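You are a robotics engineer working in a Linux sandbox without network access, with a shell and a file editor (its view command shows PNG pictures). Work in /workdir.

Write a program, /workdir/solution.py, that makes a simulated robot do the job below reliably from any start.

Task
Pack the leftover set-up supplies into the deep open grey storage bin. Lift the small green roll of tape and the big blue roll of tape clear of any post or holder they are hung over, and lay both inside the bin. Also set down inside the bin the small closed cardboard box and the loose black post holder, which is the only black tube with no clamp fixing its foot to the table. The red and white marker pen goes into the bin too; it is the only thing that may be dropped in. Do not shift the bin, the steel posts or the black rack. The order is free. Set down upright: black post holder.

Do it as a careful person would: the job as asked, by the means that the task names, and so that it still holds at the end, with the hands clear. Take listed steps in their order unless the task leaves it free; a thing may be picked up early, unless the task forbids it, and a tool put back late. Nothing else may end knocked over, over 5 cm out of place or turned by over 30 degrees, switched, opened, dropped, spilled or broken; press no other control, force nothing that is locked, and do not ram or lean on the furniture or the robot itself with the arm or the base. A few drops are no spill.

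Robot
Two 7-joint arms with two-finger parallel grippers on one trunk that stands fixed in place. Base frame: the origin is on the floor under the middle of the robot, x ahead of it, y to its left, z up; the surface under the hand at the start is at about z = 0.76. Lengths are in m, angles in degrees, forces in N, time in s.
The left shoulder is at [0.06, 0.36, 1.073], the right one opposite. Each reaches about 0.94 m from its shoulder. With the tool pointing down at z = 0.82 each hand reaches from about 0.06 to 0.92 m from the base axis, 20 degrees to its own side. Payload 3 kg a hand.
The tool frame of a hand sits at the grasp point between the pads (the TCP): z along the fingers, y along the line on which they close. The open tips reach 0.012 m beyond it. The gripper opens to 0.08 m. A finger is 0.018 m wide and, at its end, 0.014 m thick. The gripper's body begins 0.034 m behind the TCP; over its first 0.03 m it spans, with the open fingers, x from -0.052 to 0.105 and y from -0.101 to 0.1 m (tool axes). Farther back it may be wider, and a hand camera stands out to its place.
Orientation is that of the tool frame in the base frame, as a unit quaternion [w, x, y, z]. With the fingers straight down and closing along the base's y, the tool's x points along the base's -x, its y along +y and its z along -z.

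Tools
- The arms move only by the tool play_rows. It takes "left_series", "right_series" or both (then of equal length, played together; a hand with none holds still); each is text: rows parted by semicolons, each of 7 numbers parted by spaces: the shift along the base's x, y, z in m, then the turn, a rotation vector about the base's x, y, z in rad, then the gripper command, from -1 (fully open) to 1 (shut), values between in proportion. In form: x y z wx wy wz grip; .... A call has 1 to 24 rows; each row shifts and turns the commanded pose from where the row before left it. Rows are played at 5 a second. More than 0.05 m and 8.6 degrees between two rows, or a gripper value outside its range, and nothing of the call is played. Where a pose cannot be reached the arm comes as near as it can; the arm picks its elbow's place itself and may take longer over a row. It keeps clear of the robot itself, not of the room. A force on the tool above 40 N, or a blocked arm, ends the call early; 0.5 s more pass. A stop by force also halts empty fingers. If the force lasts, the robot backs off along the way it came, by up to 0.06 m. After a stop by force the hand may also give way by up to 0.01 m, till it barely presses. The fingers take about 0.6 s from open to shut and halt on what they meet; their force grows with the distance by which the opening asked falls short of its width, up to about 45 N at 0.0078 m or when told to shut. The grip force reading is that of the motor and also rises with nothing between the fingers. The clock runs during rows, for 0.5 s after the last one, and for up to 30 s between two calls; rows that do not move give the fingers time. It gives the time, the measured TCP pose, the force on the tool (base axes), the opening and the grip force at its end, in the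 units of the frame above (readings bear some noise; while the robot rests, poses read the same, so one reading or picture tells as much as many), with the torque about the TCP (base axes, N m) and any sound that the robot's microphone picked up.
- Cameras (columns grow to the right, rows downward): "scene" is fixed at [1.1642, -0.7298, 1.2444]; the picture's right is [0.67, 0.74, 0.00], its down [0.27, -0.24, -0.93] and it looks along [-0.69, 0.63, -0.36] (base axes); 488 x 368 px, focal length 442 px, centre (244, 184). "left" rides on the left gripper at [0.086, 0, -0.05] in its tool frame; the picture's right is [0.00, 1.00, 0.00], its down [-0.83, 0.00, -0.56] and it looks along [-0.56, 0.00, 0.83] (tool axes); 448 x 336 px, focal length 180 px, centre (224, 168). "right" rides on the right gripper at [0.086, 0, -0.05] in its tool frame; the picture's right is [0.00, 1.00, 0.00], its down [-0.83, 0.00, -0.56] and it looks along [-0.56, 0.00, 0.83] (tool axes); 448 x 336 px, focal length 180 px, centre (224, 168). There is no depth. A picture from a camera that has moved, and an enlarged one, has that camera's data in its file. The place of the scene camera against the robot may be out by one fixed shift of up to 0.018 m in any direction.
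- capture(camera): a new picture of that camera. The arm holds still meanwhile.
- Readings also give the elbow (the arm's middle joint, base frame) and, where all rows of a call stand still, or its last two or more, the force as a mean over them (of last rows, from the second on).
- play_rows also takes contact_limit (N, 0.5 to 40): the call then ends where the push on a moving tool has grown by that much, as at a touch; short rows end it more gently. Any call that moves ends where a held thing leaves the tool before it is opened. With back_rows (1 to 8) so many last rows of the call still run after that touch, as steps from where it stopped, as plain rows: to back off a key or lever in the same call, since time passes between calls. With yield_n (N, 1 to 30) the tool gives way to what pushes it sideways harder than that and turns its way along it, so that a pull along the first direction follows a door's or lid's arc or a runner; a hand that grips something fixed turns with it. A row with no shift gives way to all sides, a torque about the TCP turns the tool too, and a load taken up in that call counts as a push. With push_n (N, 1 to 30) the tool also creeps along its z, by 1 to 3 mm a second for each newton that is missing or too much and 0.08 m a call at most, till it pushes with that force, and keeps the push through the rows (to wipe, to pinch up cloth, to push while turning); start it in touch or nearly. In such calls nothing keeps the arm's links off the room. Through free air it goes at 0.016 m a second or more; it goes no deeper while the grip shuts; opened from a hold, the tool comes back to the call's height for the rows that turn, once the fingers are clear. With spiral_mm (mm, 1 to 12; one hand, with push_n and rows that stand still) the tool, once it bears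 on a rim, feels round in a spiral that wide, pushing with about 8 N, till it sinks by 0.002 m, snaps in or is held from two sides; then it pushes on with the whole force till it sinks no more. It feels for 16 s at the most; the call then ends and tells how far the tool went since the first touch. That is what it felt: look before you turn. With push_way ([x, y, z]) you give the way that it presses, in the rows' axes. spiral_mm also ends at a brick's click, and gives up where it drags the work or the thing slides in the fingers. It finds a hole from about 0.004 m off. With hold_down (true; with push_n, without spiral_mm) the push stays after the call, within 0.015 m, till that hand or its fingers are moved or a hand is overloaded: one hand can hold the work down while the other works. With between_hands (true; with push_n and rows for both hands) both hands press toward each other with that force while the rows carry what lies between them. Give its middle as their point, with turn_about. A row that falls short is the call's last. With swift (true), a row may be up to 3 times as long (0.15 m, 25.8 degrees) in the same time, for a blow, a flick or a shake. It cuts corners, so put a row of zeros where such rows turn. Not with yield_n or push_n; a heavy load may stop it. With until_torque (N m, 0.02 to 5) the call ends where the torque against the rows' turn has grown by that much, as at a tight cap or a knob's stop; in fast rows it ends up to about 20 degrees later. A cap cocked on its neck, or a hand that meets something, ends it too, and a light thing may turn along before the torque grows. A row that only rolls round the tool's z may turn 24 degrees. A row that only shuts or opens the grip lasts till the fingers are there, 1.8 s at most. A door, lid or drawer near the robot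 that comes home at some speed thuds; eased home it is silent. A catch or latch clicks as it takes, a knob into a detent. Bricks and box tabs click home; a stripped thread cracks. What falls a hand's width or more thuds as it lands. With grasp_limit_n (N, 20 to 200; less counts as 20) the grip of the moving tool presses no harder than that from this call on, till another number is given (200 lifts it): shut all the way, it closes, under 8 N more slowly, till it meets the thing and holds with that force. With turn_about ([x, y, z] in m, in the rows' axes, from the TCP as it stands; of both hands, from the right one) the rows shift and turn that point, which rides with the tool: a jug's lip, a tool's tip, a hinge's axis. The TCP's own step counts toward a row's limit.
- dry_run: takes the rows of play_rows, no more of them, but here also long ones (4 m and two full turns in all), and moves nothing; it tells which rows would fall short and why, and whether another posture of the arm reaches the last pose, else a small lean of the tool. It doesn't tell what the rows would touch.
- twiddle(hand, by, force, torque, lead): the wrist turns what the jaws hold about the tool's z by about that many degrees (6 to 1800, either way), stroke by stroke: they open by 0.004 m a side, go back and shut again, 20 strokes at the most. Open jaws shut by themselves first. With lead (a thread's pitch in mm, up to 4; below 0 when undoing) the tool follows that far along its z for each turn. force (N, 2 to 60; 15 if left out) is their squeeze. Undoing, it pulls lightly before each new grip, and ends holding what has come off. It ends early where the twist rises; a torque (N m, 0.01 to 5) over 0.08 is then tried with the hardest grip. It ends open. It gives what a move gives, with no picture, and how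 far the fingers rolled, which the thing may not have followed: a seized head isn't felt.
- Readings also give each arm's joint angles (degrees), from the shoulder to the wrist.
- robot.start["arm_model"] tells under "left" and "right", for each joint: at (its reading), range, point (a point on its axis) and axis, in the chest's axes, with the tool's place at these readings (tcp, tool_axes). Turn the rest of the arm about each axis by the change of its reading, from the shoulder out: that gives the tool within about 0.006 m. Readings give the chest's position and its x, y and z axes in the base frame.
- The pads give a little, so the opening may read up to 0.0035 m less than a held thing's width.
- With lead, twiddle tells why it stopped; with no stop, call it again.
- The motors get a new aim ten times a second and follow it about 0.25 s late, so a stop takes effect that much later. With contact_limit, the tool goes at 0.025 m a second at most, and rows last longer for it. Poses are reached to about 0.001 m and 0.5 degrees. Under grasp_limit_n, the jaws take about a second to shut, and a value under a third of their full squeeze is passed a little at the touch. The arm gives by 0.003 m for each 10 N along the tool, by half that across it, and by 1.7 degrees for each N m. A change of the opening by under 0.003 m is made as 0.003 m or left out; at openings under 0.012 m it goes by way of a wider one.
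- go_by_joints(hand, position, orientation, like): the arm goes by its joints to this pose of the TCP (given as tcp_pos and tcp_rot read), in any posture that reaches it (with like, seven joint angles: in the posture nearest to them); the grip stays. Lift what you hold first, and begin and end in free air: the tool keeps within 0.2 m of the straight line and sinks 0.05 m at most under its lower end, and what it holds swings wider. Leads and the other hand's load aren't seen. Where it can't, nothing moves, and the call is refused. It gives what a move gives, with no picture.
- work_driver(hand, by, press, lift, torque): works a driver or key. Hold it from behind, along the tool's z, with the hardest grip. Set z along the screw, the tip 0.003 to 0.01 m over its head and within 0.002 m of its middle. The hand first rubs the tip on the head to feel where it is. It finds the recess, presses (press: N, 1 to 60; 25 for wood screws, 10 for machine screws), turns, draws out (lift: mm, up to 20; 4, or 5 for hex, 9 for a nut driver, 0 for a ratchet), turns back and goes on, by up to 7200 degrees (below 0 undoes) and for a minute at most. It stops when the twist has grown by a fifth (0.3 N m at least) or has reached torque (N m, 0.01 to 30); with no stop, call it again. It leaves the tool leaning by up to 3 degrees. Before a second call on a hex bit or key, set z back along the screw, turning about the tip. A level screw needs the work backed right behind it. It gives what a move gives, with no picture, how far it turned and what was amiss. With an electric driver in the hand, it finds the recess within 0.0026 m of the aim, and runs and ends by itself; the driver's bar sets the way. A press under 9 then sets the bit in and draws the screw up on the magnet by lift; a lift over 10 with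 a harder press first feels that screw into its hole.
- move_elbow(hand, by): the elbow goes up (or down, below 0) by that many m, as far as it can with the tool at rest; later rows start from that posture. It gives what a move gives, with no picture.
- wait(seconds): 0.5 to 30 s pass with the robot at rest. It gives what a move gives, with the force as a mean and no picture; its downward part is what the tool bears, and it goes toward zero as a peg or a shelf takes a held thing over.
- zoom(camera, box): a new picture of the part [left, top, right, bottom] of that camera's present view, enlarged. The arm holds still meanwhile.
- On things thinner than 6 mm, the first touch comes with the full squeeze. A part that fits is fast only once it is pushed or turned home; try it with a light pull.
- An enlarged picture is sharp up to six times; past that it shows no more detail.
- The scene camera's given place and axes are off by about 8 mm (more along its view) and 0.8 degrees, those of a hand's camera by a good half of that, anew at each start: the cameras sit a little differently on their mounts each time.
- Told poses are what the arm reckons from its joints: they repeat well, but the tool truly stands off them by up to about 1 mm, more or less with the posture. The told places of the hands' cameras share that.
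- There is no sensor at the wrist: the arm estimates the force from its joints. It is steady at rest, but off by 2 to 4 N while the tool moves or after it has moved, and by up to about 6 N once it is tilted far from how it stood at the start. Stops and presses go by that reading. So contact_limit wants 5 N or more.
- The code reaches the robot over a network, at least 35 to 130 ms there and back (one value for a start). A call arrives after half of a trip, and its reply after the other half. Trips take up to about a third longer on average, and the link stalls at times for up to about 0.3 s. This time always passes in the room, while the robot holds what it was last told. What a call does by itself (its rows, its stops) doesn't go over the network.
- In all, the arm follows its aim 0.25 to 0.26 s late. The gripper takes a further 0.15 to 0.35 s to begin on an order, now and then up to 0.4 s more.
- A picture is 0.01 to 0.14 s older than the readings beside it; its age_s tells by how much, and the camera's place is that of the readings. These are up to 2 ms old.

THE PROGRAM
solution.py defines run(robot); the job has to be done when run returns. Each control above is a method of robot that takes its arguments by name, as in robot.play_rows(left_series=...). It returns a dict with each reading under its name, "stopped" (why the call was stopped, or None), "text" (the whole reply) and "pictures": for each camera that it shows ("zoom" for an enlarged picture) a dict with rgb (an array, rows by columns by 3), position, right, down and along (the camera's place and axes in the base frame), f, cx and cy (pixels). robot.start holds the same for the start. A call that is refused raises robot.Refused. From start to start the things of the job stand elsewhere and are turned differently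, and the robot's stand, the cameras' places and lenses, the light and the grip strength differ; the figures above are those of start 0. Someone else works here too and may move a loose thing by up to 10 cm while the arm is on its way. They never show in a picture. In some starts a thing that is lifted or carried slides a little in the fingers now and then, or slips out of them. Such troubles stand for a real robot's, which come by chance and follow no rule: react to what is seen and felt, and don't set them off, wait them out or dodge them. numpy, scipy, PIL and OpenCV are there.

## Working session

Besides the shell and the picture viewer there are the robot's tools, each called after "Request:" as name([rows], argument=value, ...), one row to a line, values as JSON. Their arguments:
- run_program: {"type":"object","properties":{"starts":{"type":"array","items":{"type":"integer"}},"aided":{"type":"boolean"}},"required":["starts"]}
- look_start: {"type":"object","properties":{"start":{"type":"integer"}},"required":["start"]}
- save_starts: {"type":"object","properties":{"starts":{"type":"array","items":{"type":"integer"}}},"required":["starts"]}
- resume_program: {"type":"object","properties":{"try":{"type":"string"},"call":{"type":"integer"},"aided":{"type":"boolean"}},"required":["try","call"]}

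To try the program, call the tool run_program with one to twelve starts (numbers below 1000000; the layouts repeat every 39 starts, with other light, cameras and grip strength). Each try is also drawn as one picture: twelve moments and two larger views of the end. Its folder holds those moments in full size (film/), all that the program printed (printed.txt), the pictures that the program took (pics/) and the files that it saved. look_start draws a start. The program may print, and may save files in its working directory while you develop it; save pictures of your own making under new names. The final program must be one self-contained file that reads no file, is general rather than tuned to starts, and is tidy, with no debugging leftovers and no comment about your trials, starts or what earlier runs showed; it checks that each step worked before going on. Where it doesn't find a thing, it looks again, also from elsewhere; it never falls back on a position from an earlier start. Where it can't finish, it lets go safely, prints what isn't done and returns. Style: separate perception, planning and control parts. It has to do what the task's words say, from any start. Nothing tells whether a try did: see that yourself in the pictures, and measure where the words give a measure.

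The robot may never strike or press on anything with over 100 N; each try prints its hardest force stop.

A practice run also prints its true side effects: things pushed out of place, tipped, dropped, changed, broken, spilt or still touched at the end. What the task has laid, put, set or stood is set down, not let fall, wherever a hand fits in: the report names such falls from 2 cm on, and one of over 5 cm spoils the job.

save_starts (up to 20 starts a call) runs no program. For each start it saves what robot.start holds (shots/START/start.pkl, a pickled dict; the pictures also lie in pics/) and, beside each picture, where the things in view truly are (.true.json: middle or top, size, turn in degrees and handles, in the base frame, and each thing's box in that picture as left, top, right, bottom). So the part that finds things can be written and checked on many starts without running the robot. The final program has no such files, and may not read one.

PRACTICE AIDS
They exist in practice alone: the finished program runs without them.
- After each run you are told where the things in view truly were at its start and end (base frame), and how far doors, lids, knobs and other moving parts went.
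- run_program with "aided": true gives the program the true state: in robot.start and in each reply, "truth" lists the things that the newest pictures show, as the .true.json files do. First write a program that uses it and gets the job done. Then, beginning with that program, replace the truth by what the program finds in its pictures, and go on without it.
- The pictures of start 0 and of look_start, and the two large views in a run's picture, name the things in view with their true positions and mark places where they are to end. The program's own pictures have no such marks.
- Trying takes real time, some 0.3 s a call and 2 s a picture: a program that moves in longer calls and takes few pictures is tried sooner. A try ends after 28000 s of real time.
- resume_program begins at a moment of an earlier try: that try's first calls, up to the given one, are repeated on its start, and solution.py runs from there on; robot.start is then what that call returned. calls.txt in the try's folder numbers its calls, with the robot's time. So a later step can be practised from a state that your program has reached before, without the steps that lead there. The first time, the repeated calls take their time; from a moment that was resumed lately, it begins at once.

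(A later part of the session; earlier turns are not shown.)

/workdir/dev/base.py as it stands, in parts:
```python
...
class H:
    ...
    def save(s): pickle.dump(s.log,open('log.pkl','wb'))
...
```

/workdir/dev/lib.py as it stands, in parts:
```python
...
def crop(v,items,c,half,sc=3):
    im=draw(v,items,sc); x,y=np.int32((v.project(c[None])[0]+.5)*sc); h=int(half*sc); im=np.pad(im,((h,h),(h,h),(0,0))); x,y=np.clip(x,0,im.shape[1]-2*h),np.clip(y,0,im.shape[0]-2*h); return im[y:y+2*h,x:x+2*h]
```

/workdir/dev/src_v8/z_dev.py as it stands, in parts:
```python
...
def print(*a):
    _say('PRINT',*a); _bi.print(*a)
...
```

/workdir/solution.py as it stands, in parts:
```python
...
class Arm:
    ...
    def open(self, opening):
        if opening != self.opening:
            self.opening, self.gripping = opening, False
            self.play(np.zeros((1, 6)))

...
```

Request:
run_program(starts=[3005,3008,3011,3014,3017,3020,3023,3026,3029,3032,3035,3038], aided=false)

```text
start 3005: the program ran to its end; ended at 591 s after 323 calls; force stops 0; side effects: none; picture: runs/055_start3005/film.png
truly, at the start (base frame, m): masking tape middle [0.67, 0.133, 0.772], turned -90.0 degrees; parts bin top [0.624, -0.08, 0.764], turned 28.0 degrees; short screw box middle [0.729, -0.347, 0.785], turned 152.0 degrees; insulating tape middle [0.81, 0.335, 0.784], turned -90.0 degrees; tall post holder middle [0.665, 0.15, 0.795], turned -90.0 degrees; marker pen middle [0.556, 0.289, 0.769], turned 77.0 degrees; parts bin middle [0.624, -0.08, 0.822], turned 28.0 degrees; hex key middle [0.785, -0.19, 0.762], turned -90.0 degrees; waveplate lever middle [0.864, -0.078, 0.854], turned to -0.0 degrees (shut 0.0, open 46.0); beam shutter middle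 [0.86, -0.342, 0.865], slid to 0.0 (shut 0.0, open 0.025); filter wheel middle [0.884, -0.268, 0.845], turned to 0.0 degrees (shut 0.0, open 270.0); cured mirror middle [0.783, -0.05, 0.768], turned -98.0 degrees
truly, at the end (base frame, m): masking tape middle [0.604, -0.062, 0.788], turned -70.0 degrees; parts bin top [0.624, -0.079, 0.764], turned 28.0 degrees; short screw box middle [0.675, -0.128, 0.789], turned 25.0 degrees; insulating tape middle [0.616, -0.058, 0.773], turned 59.0 degrees; tall post holder middle [0.612, -0.154, 0.799], turned 40.0 degrees; marker pen middle [0.55, -0.07, 0.798], turned 118.0 degrees; parts bin middle [0.624, -0.079, 0.822], turned 28.0 degrees
truly, parts that move: waveplate lever turns from 0 (shut) to 46 (open) degrees: -0 at the start, -0 to -0 on the way, -0 at the end; beam shutter slides from 0 (shut) to 25 (open) mm: 0 at the start, 0 to 0 on the way, 0 at the end; filter wheel turns from 0 (shut) to 270 (open) degrees: 0 at the start, 0 to 0 on the way, 0 at the end; upper mirror knob turns from 0 (shut) to 120 (open) degrees: 0 at the start, 0 to 0 on the way, 0 at the end; lower mirror knob turns from 0 (shut) to 120 (open) degrees: 0 at the start, 0 to 0 on the way, 0 at the end; pump laser shutter slides from 0 (shut) to 40 (open) mm: 40 at the start, 40 to 40 on the way, 40 at the end
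post holder: the hand met something on its way down
blue tape: stopped (left hand): the held thing left the tool; the commanded pose is now the measured one
marker pen: it is not to be seen where it was
Everything is in the bin.

start 3008: the program ran to its end; ended at 573 s after 339 calls; force stops 0; side effects: none; picture: runs/055_start3008/film.png
truly, at the start (base frame, m): masking tape middle [0.62, 0.133, 0.772], turned -90.0 degrees; parts bin top [0.609, -0.143, 0.764], turned -175.0 degrees; short screw box middle [0.57, -0.392, 0.785], turned -169.0 degrees; insulating tape middle [0.76, 0.335, 0.784], turned -90.0 degrees; tall post holder middle [0.615, 0.15, 0.795], turned -90.0 degrees; marker pen middle [0.573, 0.311, 0.769], turned -76.0 degrees; parts bin middle [0.609, -0.143, 0.822], turned -175.0 degrees; upper mirror knob middle [0.767, 0.118, 0.862], turned to 0.0 degrees (shut 0.0, open 120.0); beam shutter middle [0.81, -0.342, 0.865], slid to 0.0 (shut 0.0, open 0.025); waveplate lever middle [0.814, -0.079, 0.854], turned to -0.0 degrees (shut 0.0, open 46.0); filter wheel middle [0.834, -0.268, 0.845], turned to 0.0 degrees (shut 0.0, open 270.0); lower mirror knob middle [0.791, 0.142, 0.828], turned to 0.0 degrees (shut 0.0, open 120.0)
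truly, at the end (base frame, m): masking tape middle [0.605, -0.18, 0.776], turned -178.0 degrees; parts bin top [0.609, -0.143, 0.764], turned -175.0 degrees; short screw box middle [0.585, -0.087, 0.789], turned -174.0 degrees; insulating tape middle [0.605, -0.18, 0.773], turned -159.0 degrees; tall post holder middle [0.652, -0.077, 0.799], turned -164.0 degrees; marker pen middle [0.621, -0.182, 0.799], turned -94.0 degrees; parts bin middle [0.609, -0.143, 0.822], turned -175.0 degrees
truly, parts that move: upper mirror knob turns from 0 (shut) to 120 (open) degrees: 0 at the start, 0 to 0 on the way, 0 at the end; beam shutter slides from 0 (shut) to 25 (open) mm: 0 at the start, 0 to 0 on the way, 0 at the end; waveplate lever turns from 0 (shut) to 46 (open) degrees: -0 at the start, -0 to -0 on the way, -0 at the end; filter wheel turns from 0 (shut) to 270 (open) degrees: 0 at the start, 0 to 0 on the way, 0 at the end; lower mirror knob turns from 0 (shut) to 120 (open) degrees: 0 at the start, 0 to 0 on the way, 0 at the end; laser key switch turns from 0 (shut) to 90 (open) degrees: 0 at the start, 0 to 0 on the way, 0 at the end; curing box drawer slides from 0 (shut) to 135 (open) mm: 0 at the start, 0 to 0 on the way, 0 at the end; pump laser shutter slides from 0 (shut) to 40 (open) mm: 40 at the start, 40 to 40 on the way, 40 at the end
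box: it is not to be seen where it was
box: stopped in row 11 (right hand): the held thing left the tool; the commanded pose is now the measured one
Everything is in the bin.

start 3011: the program ran to its end; ended at 540 s after 309 calls; force stops 0; side effects: none; picture: runs/055_start3011/film.png
truly, at the start (base frame, m): masking tape middle [0.57, 0.133, 0.772], turned -90.0 degrees; parts bin top [0.503, -0.152, 0.764], turned -77.0 degrees; short screw box middle [0.605, -0.459, 0.785], turned 6.0 degrees; insulating tape middle [0.71, 0.335, 0.784], turned -90.0 degrees; tall post holder middle [0.565, 0.15, 0.795], turned -90.0 degrees; marker pen middle [0.432, 0.413, 0.769], turned -107.0 degrees; parts bin middle [0.503, -0.152, 0.822], turned -77.0 degrees; beam shutter middle [0.76, -0.342, 0.865], slid to 0.0 (shut 0.0, open 0.025); filter wheel middle [0.784, -0.268, 0.845], turned to 0.0 degrees (shut 0.0, open 270.0); waveplate lever middle [0.764, -0.079, 0.854], turned to -0.0 degrees (shut 0.0, open 46.0); upper mirror knob middle [0.717, 0.118, 0.862], turned to 0.0 degrees (shut 0.0, open 120.0); hex key middle [0.685, -0.19, 0.762], turned -90.0 degrees
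truly, at the end (base frame, m): masking tape middle [0.537, -0.151, 0.776], turned -69.0 degrees; parts bin top [0.503, -0.152, 0.764], turned -77.0 degrees; short screw box middle [0.439, -0.147, 0.789], turned -73.0 degrees; insulating tape middle [0.54, -0.151, 0.773], turned -44.0 degrees; tall post holder middle [0.451, -0.21, 0.799], turned -69.0 degrees; marker pen middle [0.541, -0.148, 0.797], turned 3.0 degrees; parts bin middle [0.503, -0.152, 0.822], turned -77.0 degrees
truly, parts that move: beam shutter slides from 0 (shut) to 25 (open) mm: 0 at the start, 0 to 0 on the way, 0 at the end; filter wheel turns from 0 (shut) to 270 (open) degrees: 0 at the start, 0 to 0 on the way, 0 at the end; waveplate lever turns from 0 (shut) to 46 (open) degrees: -0 at the start, -0 to -0 on the way, -0 at the end; upper mirror knob turns from 0 (shut) to 120 (open) degrees: 0 at the start, 0 to 0 on the way, 0 at the end; lower mirror knob turns from 0 (shut) to 120 (open) degrees: 0 at the start, 0 to 0 on the way, 0 at the end; meter power button slides from 0 (shut) to 4 (open) mm: -0 at the start, -0 to -0 on the way, -0 at the end; meter hold button slides from 0 (shut) to 4 (open) mm: -0 at the start, -0 to -0 on the way, -0 at the end; pump laser shutter slides from 0 (shut) to 40 (open) mm: 40 at the start, 40 to 40 on the way, 40 at the end
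post holder: stopped in row 10 (left hand): the held thing left the tool; the commanded pose is now the measured one
Everything is in the bin.

start 3014: the program ran to its end; ended at 512 s after 284 calls; force stops 0; side effects: none; picture: runs/055_start3014/film.png
truly, at the start (base frame, m): masking tape middle [0.67, 0.083, 0.772], turned -90.0 degrees; parts bin top [0.602, -0.127, 0.764], turned 109.0 degrees; short screw box middle [0.589, -0.344, 0.785], turned 11.0 degrees; insulating tape middle [0.81, 0.285, 0.784], turned -90.0 degrees; tall post holder middle [0.665, 0.1, 0.795], turned -90.0 degrees; marker pen middle [0.57, 0.424, 0.769], turned -106.0 degrees; parts bin middle [0.602, -0.127, 0.822], turned 109.0 degrees; beam shutter middle [0.86, -0.392, 0.865], slid to 0.0 (shut 0.0, open 0.025); waveplate lever middle [0.864, -0.129, 0.854], turned to -0.0 degrees (shut 0.0, open 46.0)
truly, at the end (base frame, m): masking tape middle [0.561, -0.133, 0.776], turned 115.0 degrees; parts bin top [0.602, -0.127, 0.764], turned 109.0 degrees; short screw box middle [0.661, -0.129, 0.789], turned 111.0 degrees; insulating tape middle [0.558, -0.132, 0.773], turned 128.0 degrees; tall post holder middle [0.643, -0.068, 0.799], turned 115.0 degrees; marker pen middle [0.563, -0.149, 0.799], turned -155.0 degrees; parts bin middle [0.602, -0.127, 0.822], turned 109.0 degrees
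truly, parts that move: beam shutter slides from 0 (shut) to 25 (open) mm: 0 at the start, 0 to 0 on the way, 0 at the end; waveplate lever turns from 0 (shut) to 46 (open) degrees: -0 at the start, -0 to -0 on the way, -0 at the end; upper mirror knob turns from 0 (shut) to 120 (open) degrees: 0 at the start, 0 to 0 on the way, 0 at the end; lower mirror knob turns from 0 (shut) to 120 (open) degrees: 0 at the start, 0 to 0 on the way, 0 at the end; filter wheel turns from 0 (shut) to 270 (open) degrees: 0 at the start, 0 to 0 on the way, 0 at the end
green tape: stopped in row 11 (left hand): the held thing left the tool; the commanded pose is now the measured one
Everything is in the bin.

start 3017: the program ran to its end; ended at 537 s after 303 calls; force stops 0; side effects: none; picture: runs/055_start3017/film.png
truly, at the start (base frame, m): masking tape middle [0.72, 0.033, 0.772], turned -90.0 degrees; parts bin top [0.668, -0.158, 0.764], turned 79.0 degrees; short screw box middle [0.612, -0.395, 0.785], turned 149.0 degrees; insulating tape middle [0.86, 0.235, 0.784], turned -90.0 degrees; tall post holder middle [0.715, 0.05, 0.795], turned -90.0 degrees; marker pen middle [0.763, 0.24, 0.769], turned 103.0 degrees; parts bin middle [0.668, -0.158, 0.822], turned 79.0 degrees
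truly, at the end (base frame, m): masking tape middle [0.636, -0.158, 0.776], turned 164.0 degrees; parts bin top [0.668, -0.158, 0.764], turned 79.0 degrees; short screw box middle [0.728, -0.149, 0.789], turned 85.0 degrees; insulating tape middle [0.635, -0.157, 0.773], turned 19.0 degrees; tall post holder middle [0.727, -0.214, 0.799], turned -175.0 degrees; marker pen middle [0.631, -0.141, 0.797], turned 158.0 degrees; parts bin middle [0.668, -0.158, 0.822], turned 79.0 degrees
truly, parts that move: upper mirror knob turns from 0 (shut) to 120 (open) degrees: 0 at the start, 0 to 0 on the way, 0 at the end; lower mirror knob turns from 0 (shut) to 120 (open) degrees: 0 at the start, 0 to 0 on the way, 0 at the end; waveplate lever turns from 0 (shut) to 46 (open) degrees: -0 at the start, -0 to -0 on the way, -0 at the end; filter wheel turns from 0 (shut) to 270 (open) degrees: 0 at the start, 0 to 0 on the way, 0 at the end; beam shutter slides from 0 (shut) to 25 (open) mm: 0 at the start, 0 to 0 on the way, 0 at the end
green tape: it cannot be set down there as it is held
Everything is in the bin.

start 3020: the program ran to its end; ended at 673 s after 370 calls; force stops 0; side effects: none; picture: runs/055_start3020/film.png
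truly, at the start (base frame, m): masking tape middle [0.62, 0.133, 0.772], turned -90.0 degrees; parts bin top [0.548, -0.19, 0.764], turned 152.0 degrees; short screw box middle [0.648, -0.384, 0.785], turned 173.0 degrees; insulating tape middle [0.76, 0.335, 0.784], turned -90.0 degrees; tall post holder middle [0.615, 0.15, 0.795], turned -90.0 degrees; marker pen middle [0.65, 0.514, 0.769], turned 81.0 degrees; parts bin middle [0.548, -0.19, 0.822], turned 152.0 degrees; beam shutter middle [0.81, -0.342, 0.865], slid to 0.0 (shut 0.0, open 0.025); filter wheel middle [0.834, -0.268, 0.845], turned to 0.0 degrees (shut 0.0, open 270.0); hex key middle [0.735, -0.19, 0.762], turned -90.0 degrees; waveplate lever middle [0.814, -0.079, 0.854], turned to -0.0 degrees (shut 0.0, open 46.0); upper mirror knob middle [0.767, 0.118, 0.862], turned to 0.0 degrees (shut 0.0, open 120.0); long optical post middle [0.76, 0.329, 0.803], turned -90.0 degrees; short optical post middle [0.76, 0.29, 0.791], turned -90.0 degrees; lower mirror knob middle [0.791, 0.142, 0.828], turned to 0.0 degrees (shut 0.0, open 120.0); post rack middle [0.76, 0.27, 0.773], turned -90.0 degrees
truly, at the end (base frame, m): masking tape middle [0.526, -0.212, 0.776], turned 67.0 degrees; parts bin top [0.548, -0.19, 0.764], turned 152.0 degrees; short screw box middle [0.56, -0.123, 0.789], turned 152.0 degrees; insulating tape middle [0.523, -0.217, 0.773], turned 160.0 degrees; tall post holder middle [0.619, -0.155, 0.799], turned 164.0 degrees; marker pen middle [0.536, -0.221, 0.799], turned -107.0 degrees; parts bin middle [0.548, -0.19, 0.822], turned 152.0 degrees
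truly, parts that move: beam shutter slides from 0 (shut) to 25 (open) mm: 0 at the start, 0 to 0 on the way, 0 at the end; filter wheel turns from 0 (shut) to 270 (open) degrees: 0 at the start, 0 to 0 on the way, 0 at the end; waveplate lever turns from 0 (shut) to 46 (open) degrees: -0 at the start, -0 to -0 on the way, -0 at the end; upper mirror knob turns from 0 (shut) to 120 (open) degrees: 0 at the start, 0 to 0 on the way, 0 at the end; lower mirror knob turns from 0 (shut) to 120 (open) degrees: 0 at the start, 0 to 0 on the way, 0 at the end; laser key switch turns from 0 (shut) to 90 (open) degrees: 0 at the start, 0 to 0 on the way, 0 at the end
blue tape: stopped in row 9 (left hand): the held thing left the tool; the commanded pose is now the measured one
blue tape: stopped in row 13 (left hand): the held thing left the tool; the commanded pose is now the measured one
box: stopped in row 15 (right hand): the held thing left the tool; the commanded pose is now the measured one
Everything is in the bin.

start 3023: the program ran to its end; ended at 506 s after 306 calls; force stops 0; side effects: none; picture: runs/055_start3023/film.png
truly, at the start (base frame, m): masking tape middle [0.57, 0.233, 0.772], turned -90.0 degrees; parts bin top [0.503, 0.008, 0.764], turned 89.0 degrees; short screw box middle [0.568, -0.347, 0.785], turned -144.0 degrees; insulating tape middle [0.71, 0.435, 0.784], turned -90.0 degrees; tall post holder middle [0.566, 0.25, 0.795], turned -90.0 degrees; marker pen middle [0.46, 0.334, 0.769], turned 105.0 degrees; parts bin middle [0.503, 0.008, 0.822], turned 89.0 degrees; beam shutter middle [0.76, -0.242, 0.865], slid to 0.0 (shut 0.0, open 0.025); filter wheel middle [0.784, -0.168, 0.845], turned to 0.0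 degrees (shut 0.0, open 270.0); waveplate lever middle [0.764, 0.021, 0.854], turned to -0.0 degrees (shut 0.0, open 46.0); hex key middle [0.685, -0.09, 0.762], turned -90.0 degrees; beam block on its post middle [0.92, -0.16, 0.825], turned 0.0 degrees; cured mirror middle [0.683, 0.05, 0.768], turned -98.0 degrees; red filter on its post middle [0.92, -0.235, 0.822], turned 0.0 degrees; grey filter on its post middle [0.92, -0.31, 0.822], turned 0.0 degrees; upper mirror knob middle [0.717, 0.218, 0.862], turned to 0.0 degrees (shut 0.0, open 120.0)
truly, at the end (base frame, m): masking tape middle [0.466, 0.013, 0.776], turned 156.0 degrees; parts bin top [0.503, 0.008, 0.764], turned 89.0 degrees; short screw box middle [0.565, -0.017, 0.789], turned -89.0 degrees; insulating tape middle [0.465, 0.015, 0.773], turned 107.0 degrees; tall post holder middle [0.566, 0.05, 0.799], turned 97.0 degrees; marker pen middle [0.468, 0.012, 0.797], turned 168.0 degrees; parts bin middle [0.503, 0.008, 0.822], turned 89.0 degrees
truly, parts that move: beam shutter slides from 0 (shut) to 25 (open) mm: 0 at the start, 0 to 0 on the way, 0 at the end; filter wheel turns from 0 (shut) to 270 (open) degrees: 0 at the start, 0 to 0 on the way, 0 at the end; waveplate lever turns from 0 (shut) to 46 (open) degrees: -0 at the start, -0 to -0 on the way, -0 at the end; upper mirror knob turns from 0 (shut) to 120 (open) degrees: 0 at the start, 0 to 0 on the way, 0 at the end; lower mirror knob turns from 0 (shut) to 120 (open) degrees: 0 at the start, 0 to 0 on the way, 0 at the end
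Everything is in the bin.

start 3026: the program ran to its end; ended at 512 s after 293 calls; force stops 0; side effects: none; picture: runs/055_start3026/film.png
truly, at the start (base frame, m): masking tape middle [0.67, 0.083, 0.772], turned -90.0 degrees; parts bin top [0.595, -0.133, 0.764], turned 89.0 degrees; short screw box middle [0.549, -0.33, 0.785], turned -74.0 degrees; insulating tape middle [0.81, 0.285, 0.784], turned -90.0 degrees; tall post holder middle [0.665, 0.1, 0.795], turned -90.0 degrees; marker pen middle [0.526, 0.394, 0.769], turned -89.0 degrees; parts bin middle [0.595, -0.133, 0.822], turned 89.0 degrees; upper mirror knob middle [0.817, 0.068, 0.862], turned to 0.0 degrees (shut 0.0, open 120.0); beam shutter middle [0.86, -0.392, 0.865], slid to 0.0 (shut 0.0, open 0.025); long optical post middle [0.81, 0.279, 0.803], turned -90.0 degrees; short optical post middle [0.81, 0.24, 0.791], turned -90.0 degrees; waveplate lever middle [0.864, -0.129, 0.854], turned to -0.0 degrees (shut 0.0, open 46.0); filter wheel middle [0.884, -0.318, 0.845], turned to 0.0 degrees (shut 0.0, open 270.0)
truly, at the end (base frame, m): masking tape middle [0.549, -0.123, 0.776], turned 70.0 degrees; parts bin top [0.595, -0.133, 0.764], turned 89.0 degrees; short screw box middle [0.647, -0.112, 0.789], turned -86.0 degrees; insulating tape middle [0.547, -0.125, 0.773], turned 115.0 degrees; tall post holder middle [0.654, -0.176, 0.799], turned 76.0 degrees; marker pen middle [0.55, -0.187, 0.773], turned 0.0 degrees; parts bin middle [0.595, -0.133, 0.822], turned 89.0 degrees
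truly, parts that move: upper mirror knob turns from 0 (shut) to 120 (open) degrees: 0 at the start, 0 to 0 on the way, 0 at the end; beam shutter slides from 0 (shut) to 25 (open) mm: 0 at the start, 0 to 0 on the way, 0 at the end; waveplate lever turns from 0 (shut) to 46 (open) degrees: -0 at the start, -0 to -0 on the way, -0 at the end; filter wheel turns from 0 (shut) to 270 (open) degrees: 0 at the start, 0 to 0 on the way, 0 at the end; lower mirror knob turns from 0 (shut) to 120 (open) degrees: 0 at the start, 0 to 0 on the way, 0 at the end
Everything is in the bin.

start 3029: the program ran to its end; ended at 501 s after 283 calls; force stops 0; side effects: none; picture: runs/055_start3029/film.png
truly, at the start (base frame, m): masking tape middle [0.67, 0.133, 0.772], turned -90.0 degrees; parts bin top [0.6, -0.11, 0.764], turned -174.0 degrees; short screw box middle [0.547, -0.332, 0.785], turned -152.0 degrees; insulating tape middle [0.81, 0.335, 0.784], turned -90.0 degrees; tall post holder middle [0.665, 0.15, 0.795], turned -90.0 degrees; marker pen middle [0.557, 0.471, 0.769], turned -72.0 degrees; parts bin middle [0.6, -0.11, 0.822], turned -174.0 degrees; long optical post middle [0.81, 0.329, 0.803], turned -90.0 degrees; upper mirror knob middle [0.817, 0.118, 0.862], turned to 0.0 degrees (shut 0.0, open 120.0); short optical post middle [0.81, 0.29, 0.791], turned -90.0 degrees
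truly, at the end (base frame, m): masking tape middle [0.596, -0.144, 0.776], turned -111.0 degrees; parts bin top [0.6, -0.11, 0.764], turned -174.0 degrees; short screw box middle [0.572, -0.053, 0.789], turned -171.0 degrees; insulating tape middle [0.596, -0.148, 0.773], turned -141.0 degrees; tall post holder middle [0.64, -0.044, 0.799], turned -161.0 degrees; marker pen middle [0.602, -0.148, 0.798], turned -74.0 degrees; parts bin middle [0.6, -0.11, 0.822], turned -174.0 degrees
truly, parts that move: upper mirror knob turns from 0 (shut) to 120 (open) degrees: 0 at the start, 0 to 0 on the way, 0 at the end; lower mirror knob turns from 0 (shut) to 120 (open) degrees: 0 at the start, 0 to 0 on the way, 0 at the end; waveplate lever turns from 0 (shut) to 46 (open) degrees: -0 at the start, -0 to -0 on the way, -0 at the end; filter wheel turns from 0 (shut) to 270 (open) degrees: 0 at the start, 0 to 0 on the way, 0 at the end; beam shutter slides from 0 (shut) to 25 (open) mm: 0 at the start, 0 to 0 on the way, 0 at the end
blue tape: stopped in row 8 (left hand): the held thing left the tool; the commanded pose is now the measured one
Everything is in the bin.

start 3032: the program ran to its end; ended at 527 s after 289 calls; force stops 0; side effects: none; picture: runs/055_start3032/film.png
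truly, at the start (base frame, m): masking tape middle [0.72, 0.183, 0.772], turned -90.0 degrees; parts bin top [0.666, 0.023, 0.764], turned -84.0 degrees; short screw box middle [0.601, -0.223, 0.785], turned -12.0 degrees; insulating tape middle [0.86, 0.385, 0.784], turned -90.0 degrees; tall post holder middle [0.715, 0.2, 0.795], turned -90.0 degrees; marker pen middle [0.76, 0.538, 0.769], turned 10.0 degrees; parts bin middle [0.666, 0.023, 0.822], turned -84.0 degrees
truly, at the end (base frame, m): masking tape middle [0.696, 0.034, 0.776], turned -84.0 degrees; parts bin top [0.666, 0.023, 0.764], turned -84.0 degrees; short screw box middle [0.605, -0.003, 0.789], turned 98.0 degrees; insulating tape middle [0.697, 0.034, 0.773], turned 66.0 degrees; tall post holder middle [0.597, 0.062, 0.799], turned -72.0 degrees; marker pen middle [0.7, 0.029, 0.798], turned 0.0 degrees; parts bin middle [0.666, 0.023, 0.822], turned -84.0 degrees
truly, parts that move: upper mirror knob turns from 0 (shut) to 120 (open) degrees: 0 at the start, 0 to 0 on the way, 0 at the end; waveplate lever turns from 0 (shut) to 46 (open) degrees: -0 at the start, -0 to -0 on the way, -0 at the end; filter wheel turns from 0 (shut) to 270 (open) degrees: 0 at the start, 0 to 0 on the way, 0 at the end; lower mirror knob turns from 0 (shut) to 120 (open) degrees: 0 at the start, 0 to 0 on the way, 0 at the end; beam shutter slides from 0 (shut) to 25 (open) mm: 0 at the start, 0 to 0 on the way, 0 at the end
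green tape: stopped in row 10 (left hand): the held thing left the tool; the commanded pose is now the measured one
Everything is in the bin.

start 3035: the program ran to its end; ended at 526 s after 286 calls; force stops 0; side effects: none; picture: runs/055_start3035/film.png
truly, at the start (base frame, m): masking tape middle [0.62, 0.083, 0.772], turned -90.0 degrees; parts bin top [0.553, -0.117, 0.764], turned -106.0 degrees; short screw box middle [0.679, -0.359, 0.785], turned 102.0 degrees; insulating tape middle [0.76, 0.285, 0.784], turned -90.0 degrees; tall post holder middle [0.615, 0.1, 0.795], turned -90.0 degrees; marker pen middle [0.541, 0.233, 0.769], turned 103.0 degrees; parts bin middle [0.553, -0.117, 0.822], turned -106.0 degrees; upper mirror knob middle [0.767, 0.068, 0.862], turned to 0.0 degrees (shut 0.0, open 120.0); long optical post middle [0.76, 0.279, 0.803], turned -90.0 degrees; short optical post middle [0.76, 0.24, 0.791], turned -90.0 degrees; lower mirror knob middle [0.791, 0.092, 0.828], turned to 0.0 degrees (shut 0.0, open 120.0); waveplate lever middle [0.814, -0.129, 0.854], turned to -0.0 degrees (shut 0.0, open 46.0); post rack middle [0.76, 0.22, 0.773], turned -90.0 degrees
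truly, at the end (base frame, m): masking tape middle [0.587, -0.123, 0.776], turned -88.0 degrees; parts bin top [0.553, -0.117, 0.764], turned -106.0 degrees; short screw box middle [0.491, -0.121, 0.789], turned 74.0 degrees; insulating tape middle [0.588, -0.127, 0.773], turned 44.0 degrees; tall post holder middle [0.505, -0.055, 0.799], turned -93.0 degrees; marker pen middle [0.593, -0.126, 0.799], turned -9.0 degrees; parts bin middle [0.553, -0.117, 0.822], turned -106.0 degrees
truly, parts that move: upper mirror knob turns from 0 (shut) to 120 (open) degrees: 0 at the start, 0 to 0 on the way, 0 at the end; lower mirror knob turns from 0 (shut) to 120 (open) degrees: 0 at the start, 0 to 0 on the way, 0 at the end; waveplate lever turns from 0 (shut) to 46 (open) degrees: -0 at the start, -0 to -0 on the way, -0 at the end; filter wheel turns from 0 (shut) to 270 (open) degrees: 0 at the start, 0 to 0 on the way, 0 at the end; beam shutter slides from 0 (shut) to 25 (open) mm: 0 at the start, 0 to 0 on the way, 0 at the end
box: stopped (right hand): the held thing left the tool; the commanded pose is now the measured one
Everything is in the bin.

start 3038: the program ran to its end; ended at 607 s after 342 calls; force stops 0; side effects: none; picture: runs/055_start3038/film.png
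truly, at the start (base frame, m): masking tape middle [0.62, 0.133, 0.772], turned -90.0 degrees; parts bin top [0.548, -0.084, 0.764], turned 109.0 degrees; short screw box middle [0.505, -0.285, 0.785], turned 102.0 degrees; insulating tape middle [0.76, 0.335, 0.784], turned -90.0 degrees; tall post holder middle [0.615, 0.15, 0.795], turned -90.0 degrees; marker pen middle [0.669, 0.289, 0.769], turned 79.0 degrees; parts bin middle [0.548, -0.084, 0.822], turned 109.0 degrees; upper mirror knob middle [0.767, 0.118, 0.862], turned to 0.0 degrees (shut 0.0, open 120.0); long optical post middle [0.76, 0.329, 0.803], turned -90.0 degrees; short optical post middle [0.76, 0.29, 0.791], turned -90.0 degrees; lower mirror knob middle [0.791, 0.142, 0.828], turned to 0.0 degrees (shut 0.0, open 120.0); waveplate lever middle [0.814, -0.079, 0.854], turned to -0.0 degrees (shut 0.0, open 46.0); post rack middle [0.76, 0.27, 0.773], turned -90.0 degrees; beam shutter middle [0.81, -0.342, 0.865], slid to 0.0 (shut 0.0, open 0.025); filter wheel middle [0.834, -0.268, 0.845], turned to 0.0 degrees (shut 0.0, open 270.0); hex key middle [0.735, -0.19, 0.762], turned -90.0 degrees
truly, at the end (base frame, m): masking tape middle [0.516, -0.087, 0.776], turned 173.0 degrees; parts bin top [0.548, -0.084, 0.764], turned 109.0 degrees; short screw box middle [0.613, -0.083, 0.789], turned -78.0 degrees; insulating tape middle [0.515, -0.088, 0.773], turned 129.0 degrees; tall post holder middle [0.592, -0.022, 0.799], turned 121.0 degrees; marker pen middle [0.514, -0.097, 0.798], turned 6.0 degrees; parts bin middle [0.548, -0.084, 0.822], turned 109.0 degrees
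truly, parts that move: upper mirror knob turns from 0 (shut) to 120 (open) degrees: 0 at the start, 0 to 0 on the way, 0 at the end; lower mirror knob turns from 0 (shut) to 120 (open) degrees: 0 at the start, 0 to 0 on the way, 0 at the end; waveplate lever turns from 0 (shut) to 46 (open) degrees: -0 at the start, -0 to -0 on the way, -0 at the end; beam shutter slides from 0 (shut) to 25 (open) mm: 0 at the start, 0 to 0 on the way, 0 at the end; filter wheel turns from 0 (shut) to 270 (open) degrees: 0 at the start, 0 to 0 on the way, 0 at the end
post holder: the fingers did not close on it
box: stopped in row 14 (right hand): the held thing left the tool; the commanded pose is now the measured one
Everything is in the bin.
```

```bash
cd /workdir/dev; cmp ../solution.py ../runs/055_start3038/solution.py && cmp ../solution.py final_v8.py && echo "solution.py = tested file"
cat > q38.py <<'E'
import numpy as np
D={3005:[(.624,-.08,28),(.624,-.079,28),(.604,-.062,.788),(.675,-.128,.789),(.616,-.058,.773),(.612,-.154,.799),(.55,-.07,.798)],
3008:[(.609,-.143,-175),(.609,-.143,-175),(.605,-.18,.776),(.585,-.087,.789),(.605,-.18,.773),(.652,-.077,.799),(.621,-.182,.799)],
3011:[(.503,-.152,-77),(.503,-.152,-77),(.537,-.151,.776),(.439,-.147,.789),(.54,-.151,.773),(.451,-.21,.799),(.541,-.148,.797)],
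3014:[(.602,-.127,109),(.602,-.127,109),(.561,-.133,.776),(.661,-.129,.789),(.558,-.132,.773),(.643,-.068,.799),(.563,-.149,.799)],
3017:[(.668,-.158,79),(.668,-.158,79),(.636,-.158,.776),(.728,-.149,.789),(.635,-.157,.773),(.727,-.214,.799),(.631,-.141,.797)],
3020:[(.548,-.19,152),(.548,-.19,152),(.526,-.212,.776),(.56,-.123,.789),(.523,-.217,.773),(.619,-.155,.799),(.536,-.221,.799)],
3023:[(.503,.008,89),(.503,.008,89),(.466,.013,.776),(.565,-.017,.789),(.465,.015,.773),(.566,.05,.799),(.468,.012,.797)],
3026:[(.595,-.133,89),(.595,-.133,89),(.549,-.123,.776),(.647,-.112,.789),(.547,-.125,.773),(.654,-.176,.799),(.55,-.187,.773)],
3029:[(.6,-.11,-174),(.6,-.11,-174),(.596,-.144,.776),(.572,-.053,.789),(.596,-.148,.773),(.64,-.044,.799),(.602,-.148,.798)],
3032:[(.666,.023,-84),(.666,.023,-84),(.696,.034,.776),(.605,-.003,.789),(.697,.034,.773),(.597,.062,.799),(.7,.029,.798)],
3035:[(.553,-.117,-106),(.553,-.117,-106),(.587,-.123,.776),(.491,-.121,.789),(.588,-.127,.773),(.505,-.055,.799),(.593,-.126,.799)],
3038:[(.548,-.084,109),(.548,-.084,109),(.516,-.087,.776),(.613,-.083,.789),(.515,-.088,.773),(.592,-.022,.799),(.514,-.097,.798)]}
for s,(a,b,*T) in D.items():
    c,n=np.cos(np.radians(b[2])),np.sin(np.radians(b[2])); T=np.array(T); d=T[:,:2]-b[:2]; L=np.c_[d@[c,n],d@[-n,c],T[:,2]-.76]
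    print(s,'inside',bool((abs(L)<(.069,.11,.125)).all()),'holder z',L[3,2].round(3),'bin moved mm',round(1000*np.hypot(a[0]-b[0],a[1]-b[1])),'deg',b[2]-a[2])
E
python q38.py; echo "slips per try:"; grep -c "left the tool\|slipped" ../runs/055_*/printed.txt | sed 's/.*start//;s/.printed.txt//' | tr '\n' ' '
python - <<'E'
import glob
from PIL import Image, ImageDraw
ds=sorted(glob.glob('/workdir/runs/055_*')); M=Image.new('RGB',(4*360,3*270))
for k,d in enumerate(ds):
    f=sorted(glob.glob(d+'/pics/*.png'))[-2]
    i=Image.open(f).convert('RGB').crop((74,90,374,315)).resize((360,270)).point(lambda v:int(255*(v/255)**0.7)); ImageDraw.Draw(i).text((3,3),d[-4:],fill=(255,255,0)); M.paste(i,(k%4*360,k//4*270))
M.save('v/m.png')
E
```

```text
solution.py = tested file
3005 inside True holder z 0.039 bin moved mm 1 deg 0
3008 inside True holder z 0.039 bin moved mm 0 deg 0
3011 inside True holder z 0.039 bin moved mm 0 deg 0
3014 inside True holder z 0.039 bin moved mm 0 deg 0
3017 inside True holder z 0.039 bin moved mm 0 deg 0
3020 inside True holder z 0.039 bin moved mm 0 deg 0
3023 inside True holder z 0.039 bin moved mm 0 deg 0
3026 inside True holder z 0.039 bin moved mm 0 deg 0
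3029 inside True holder z 0.039 bin moved mm 0 deg 0
3032 inside True holder z 0.039 bin moved mm 0 deg 0
3035 inside True holder z 0.039 bin moved mm 0 deg 0
3038 inside True holder z 0.039 bin moved mm 0 deg 0
slips per try:
3005:1 3008:1 3011:1 3014:1 3017:0 3020:3 3023:0 3026:0 3029:1 3032:1 3035:1 3038:1 
```

View /workdir/dev/v/m.png

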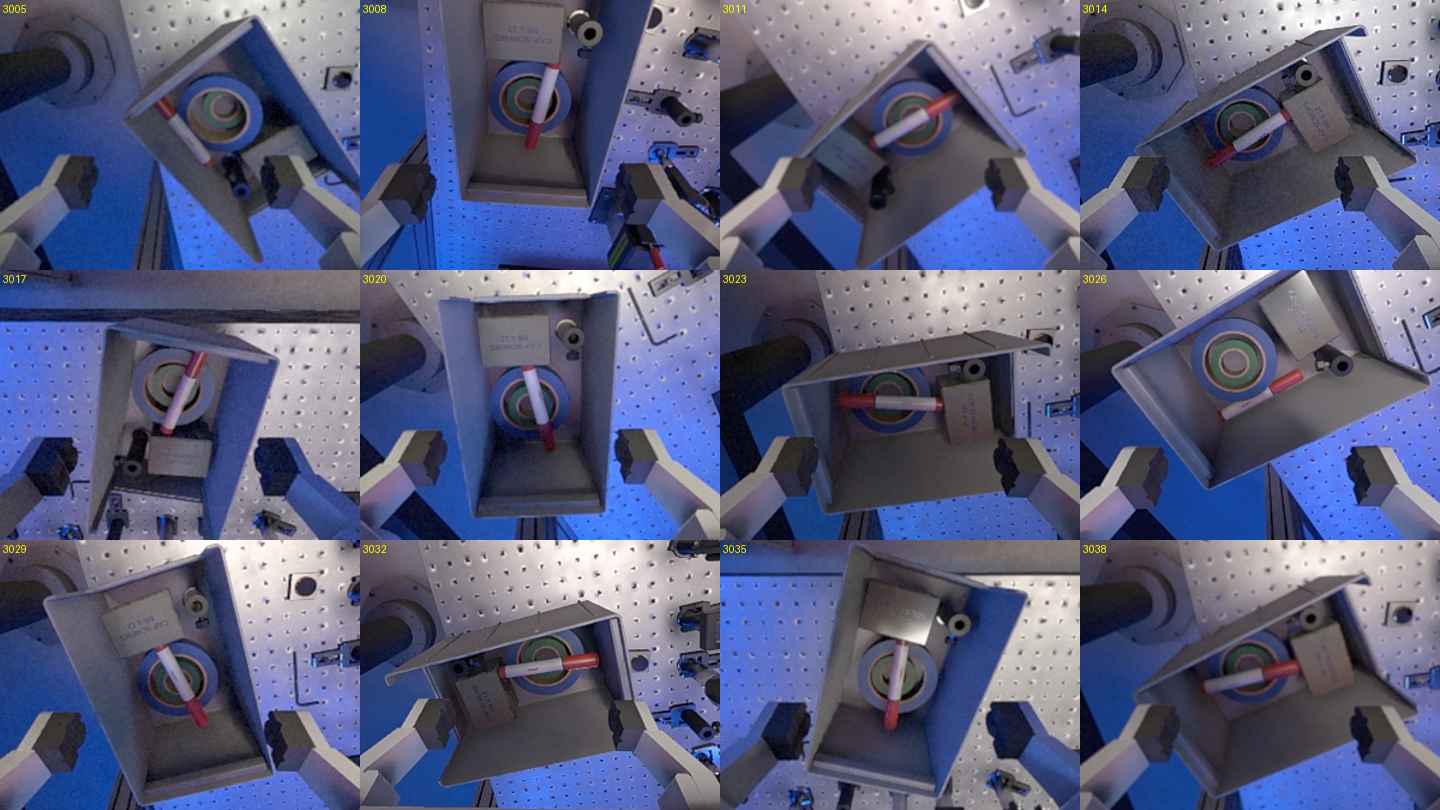

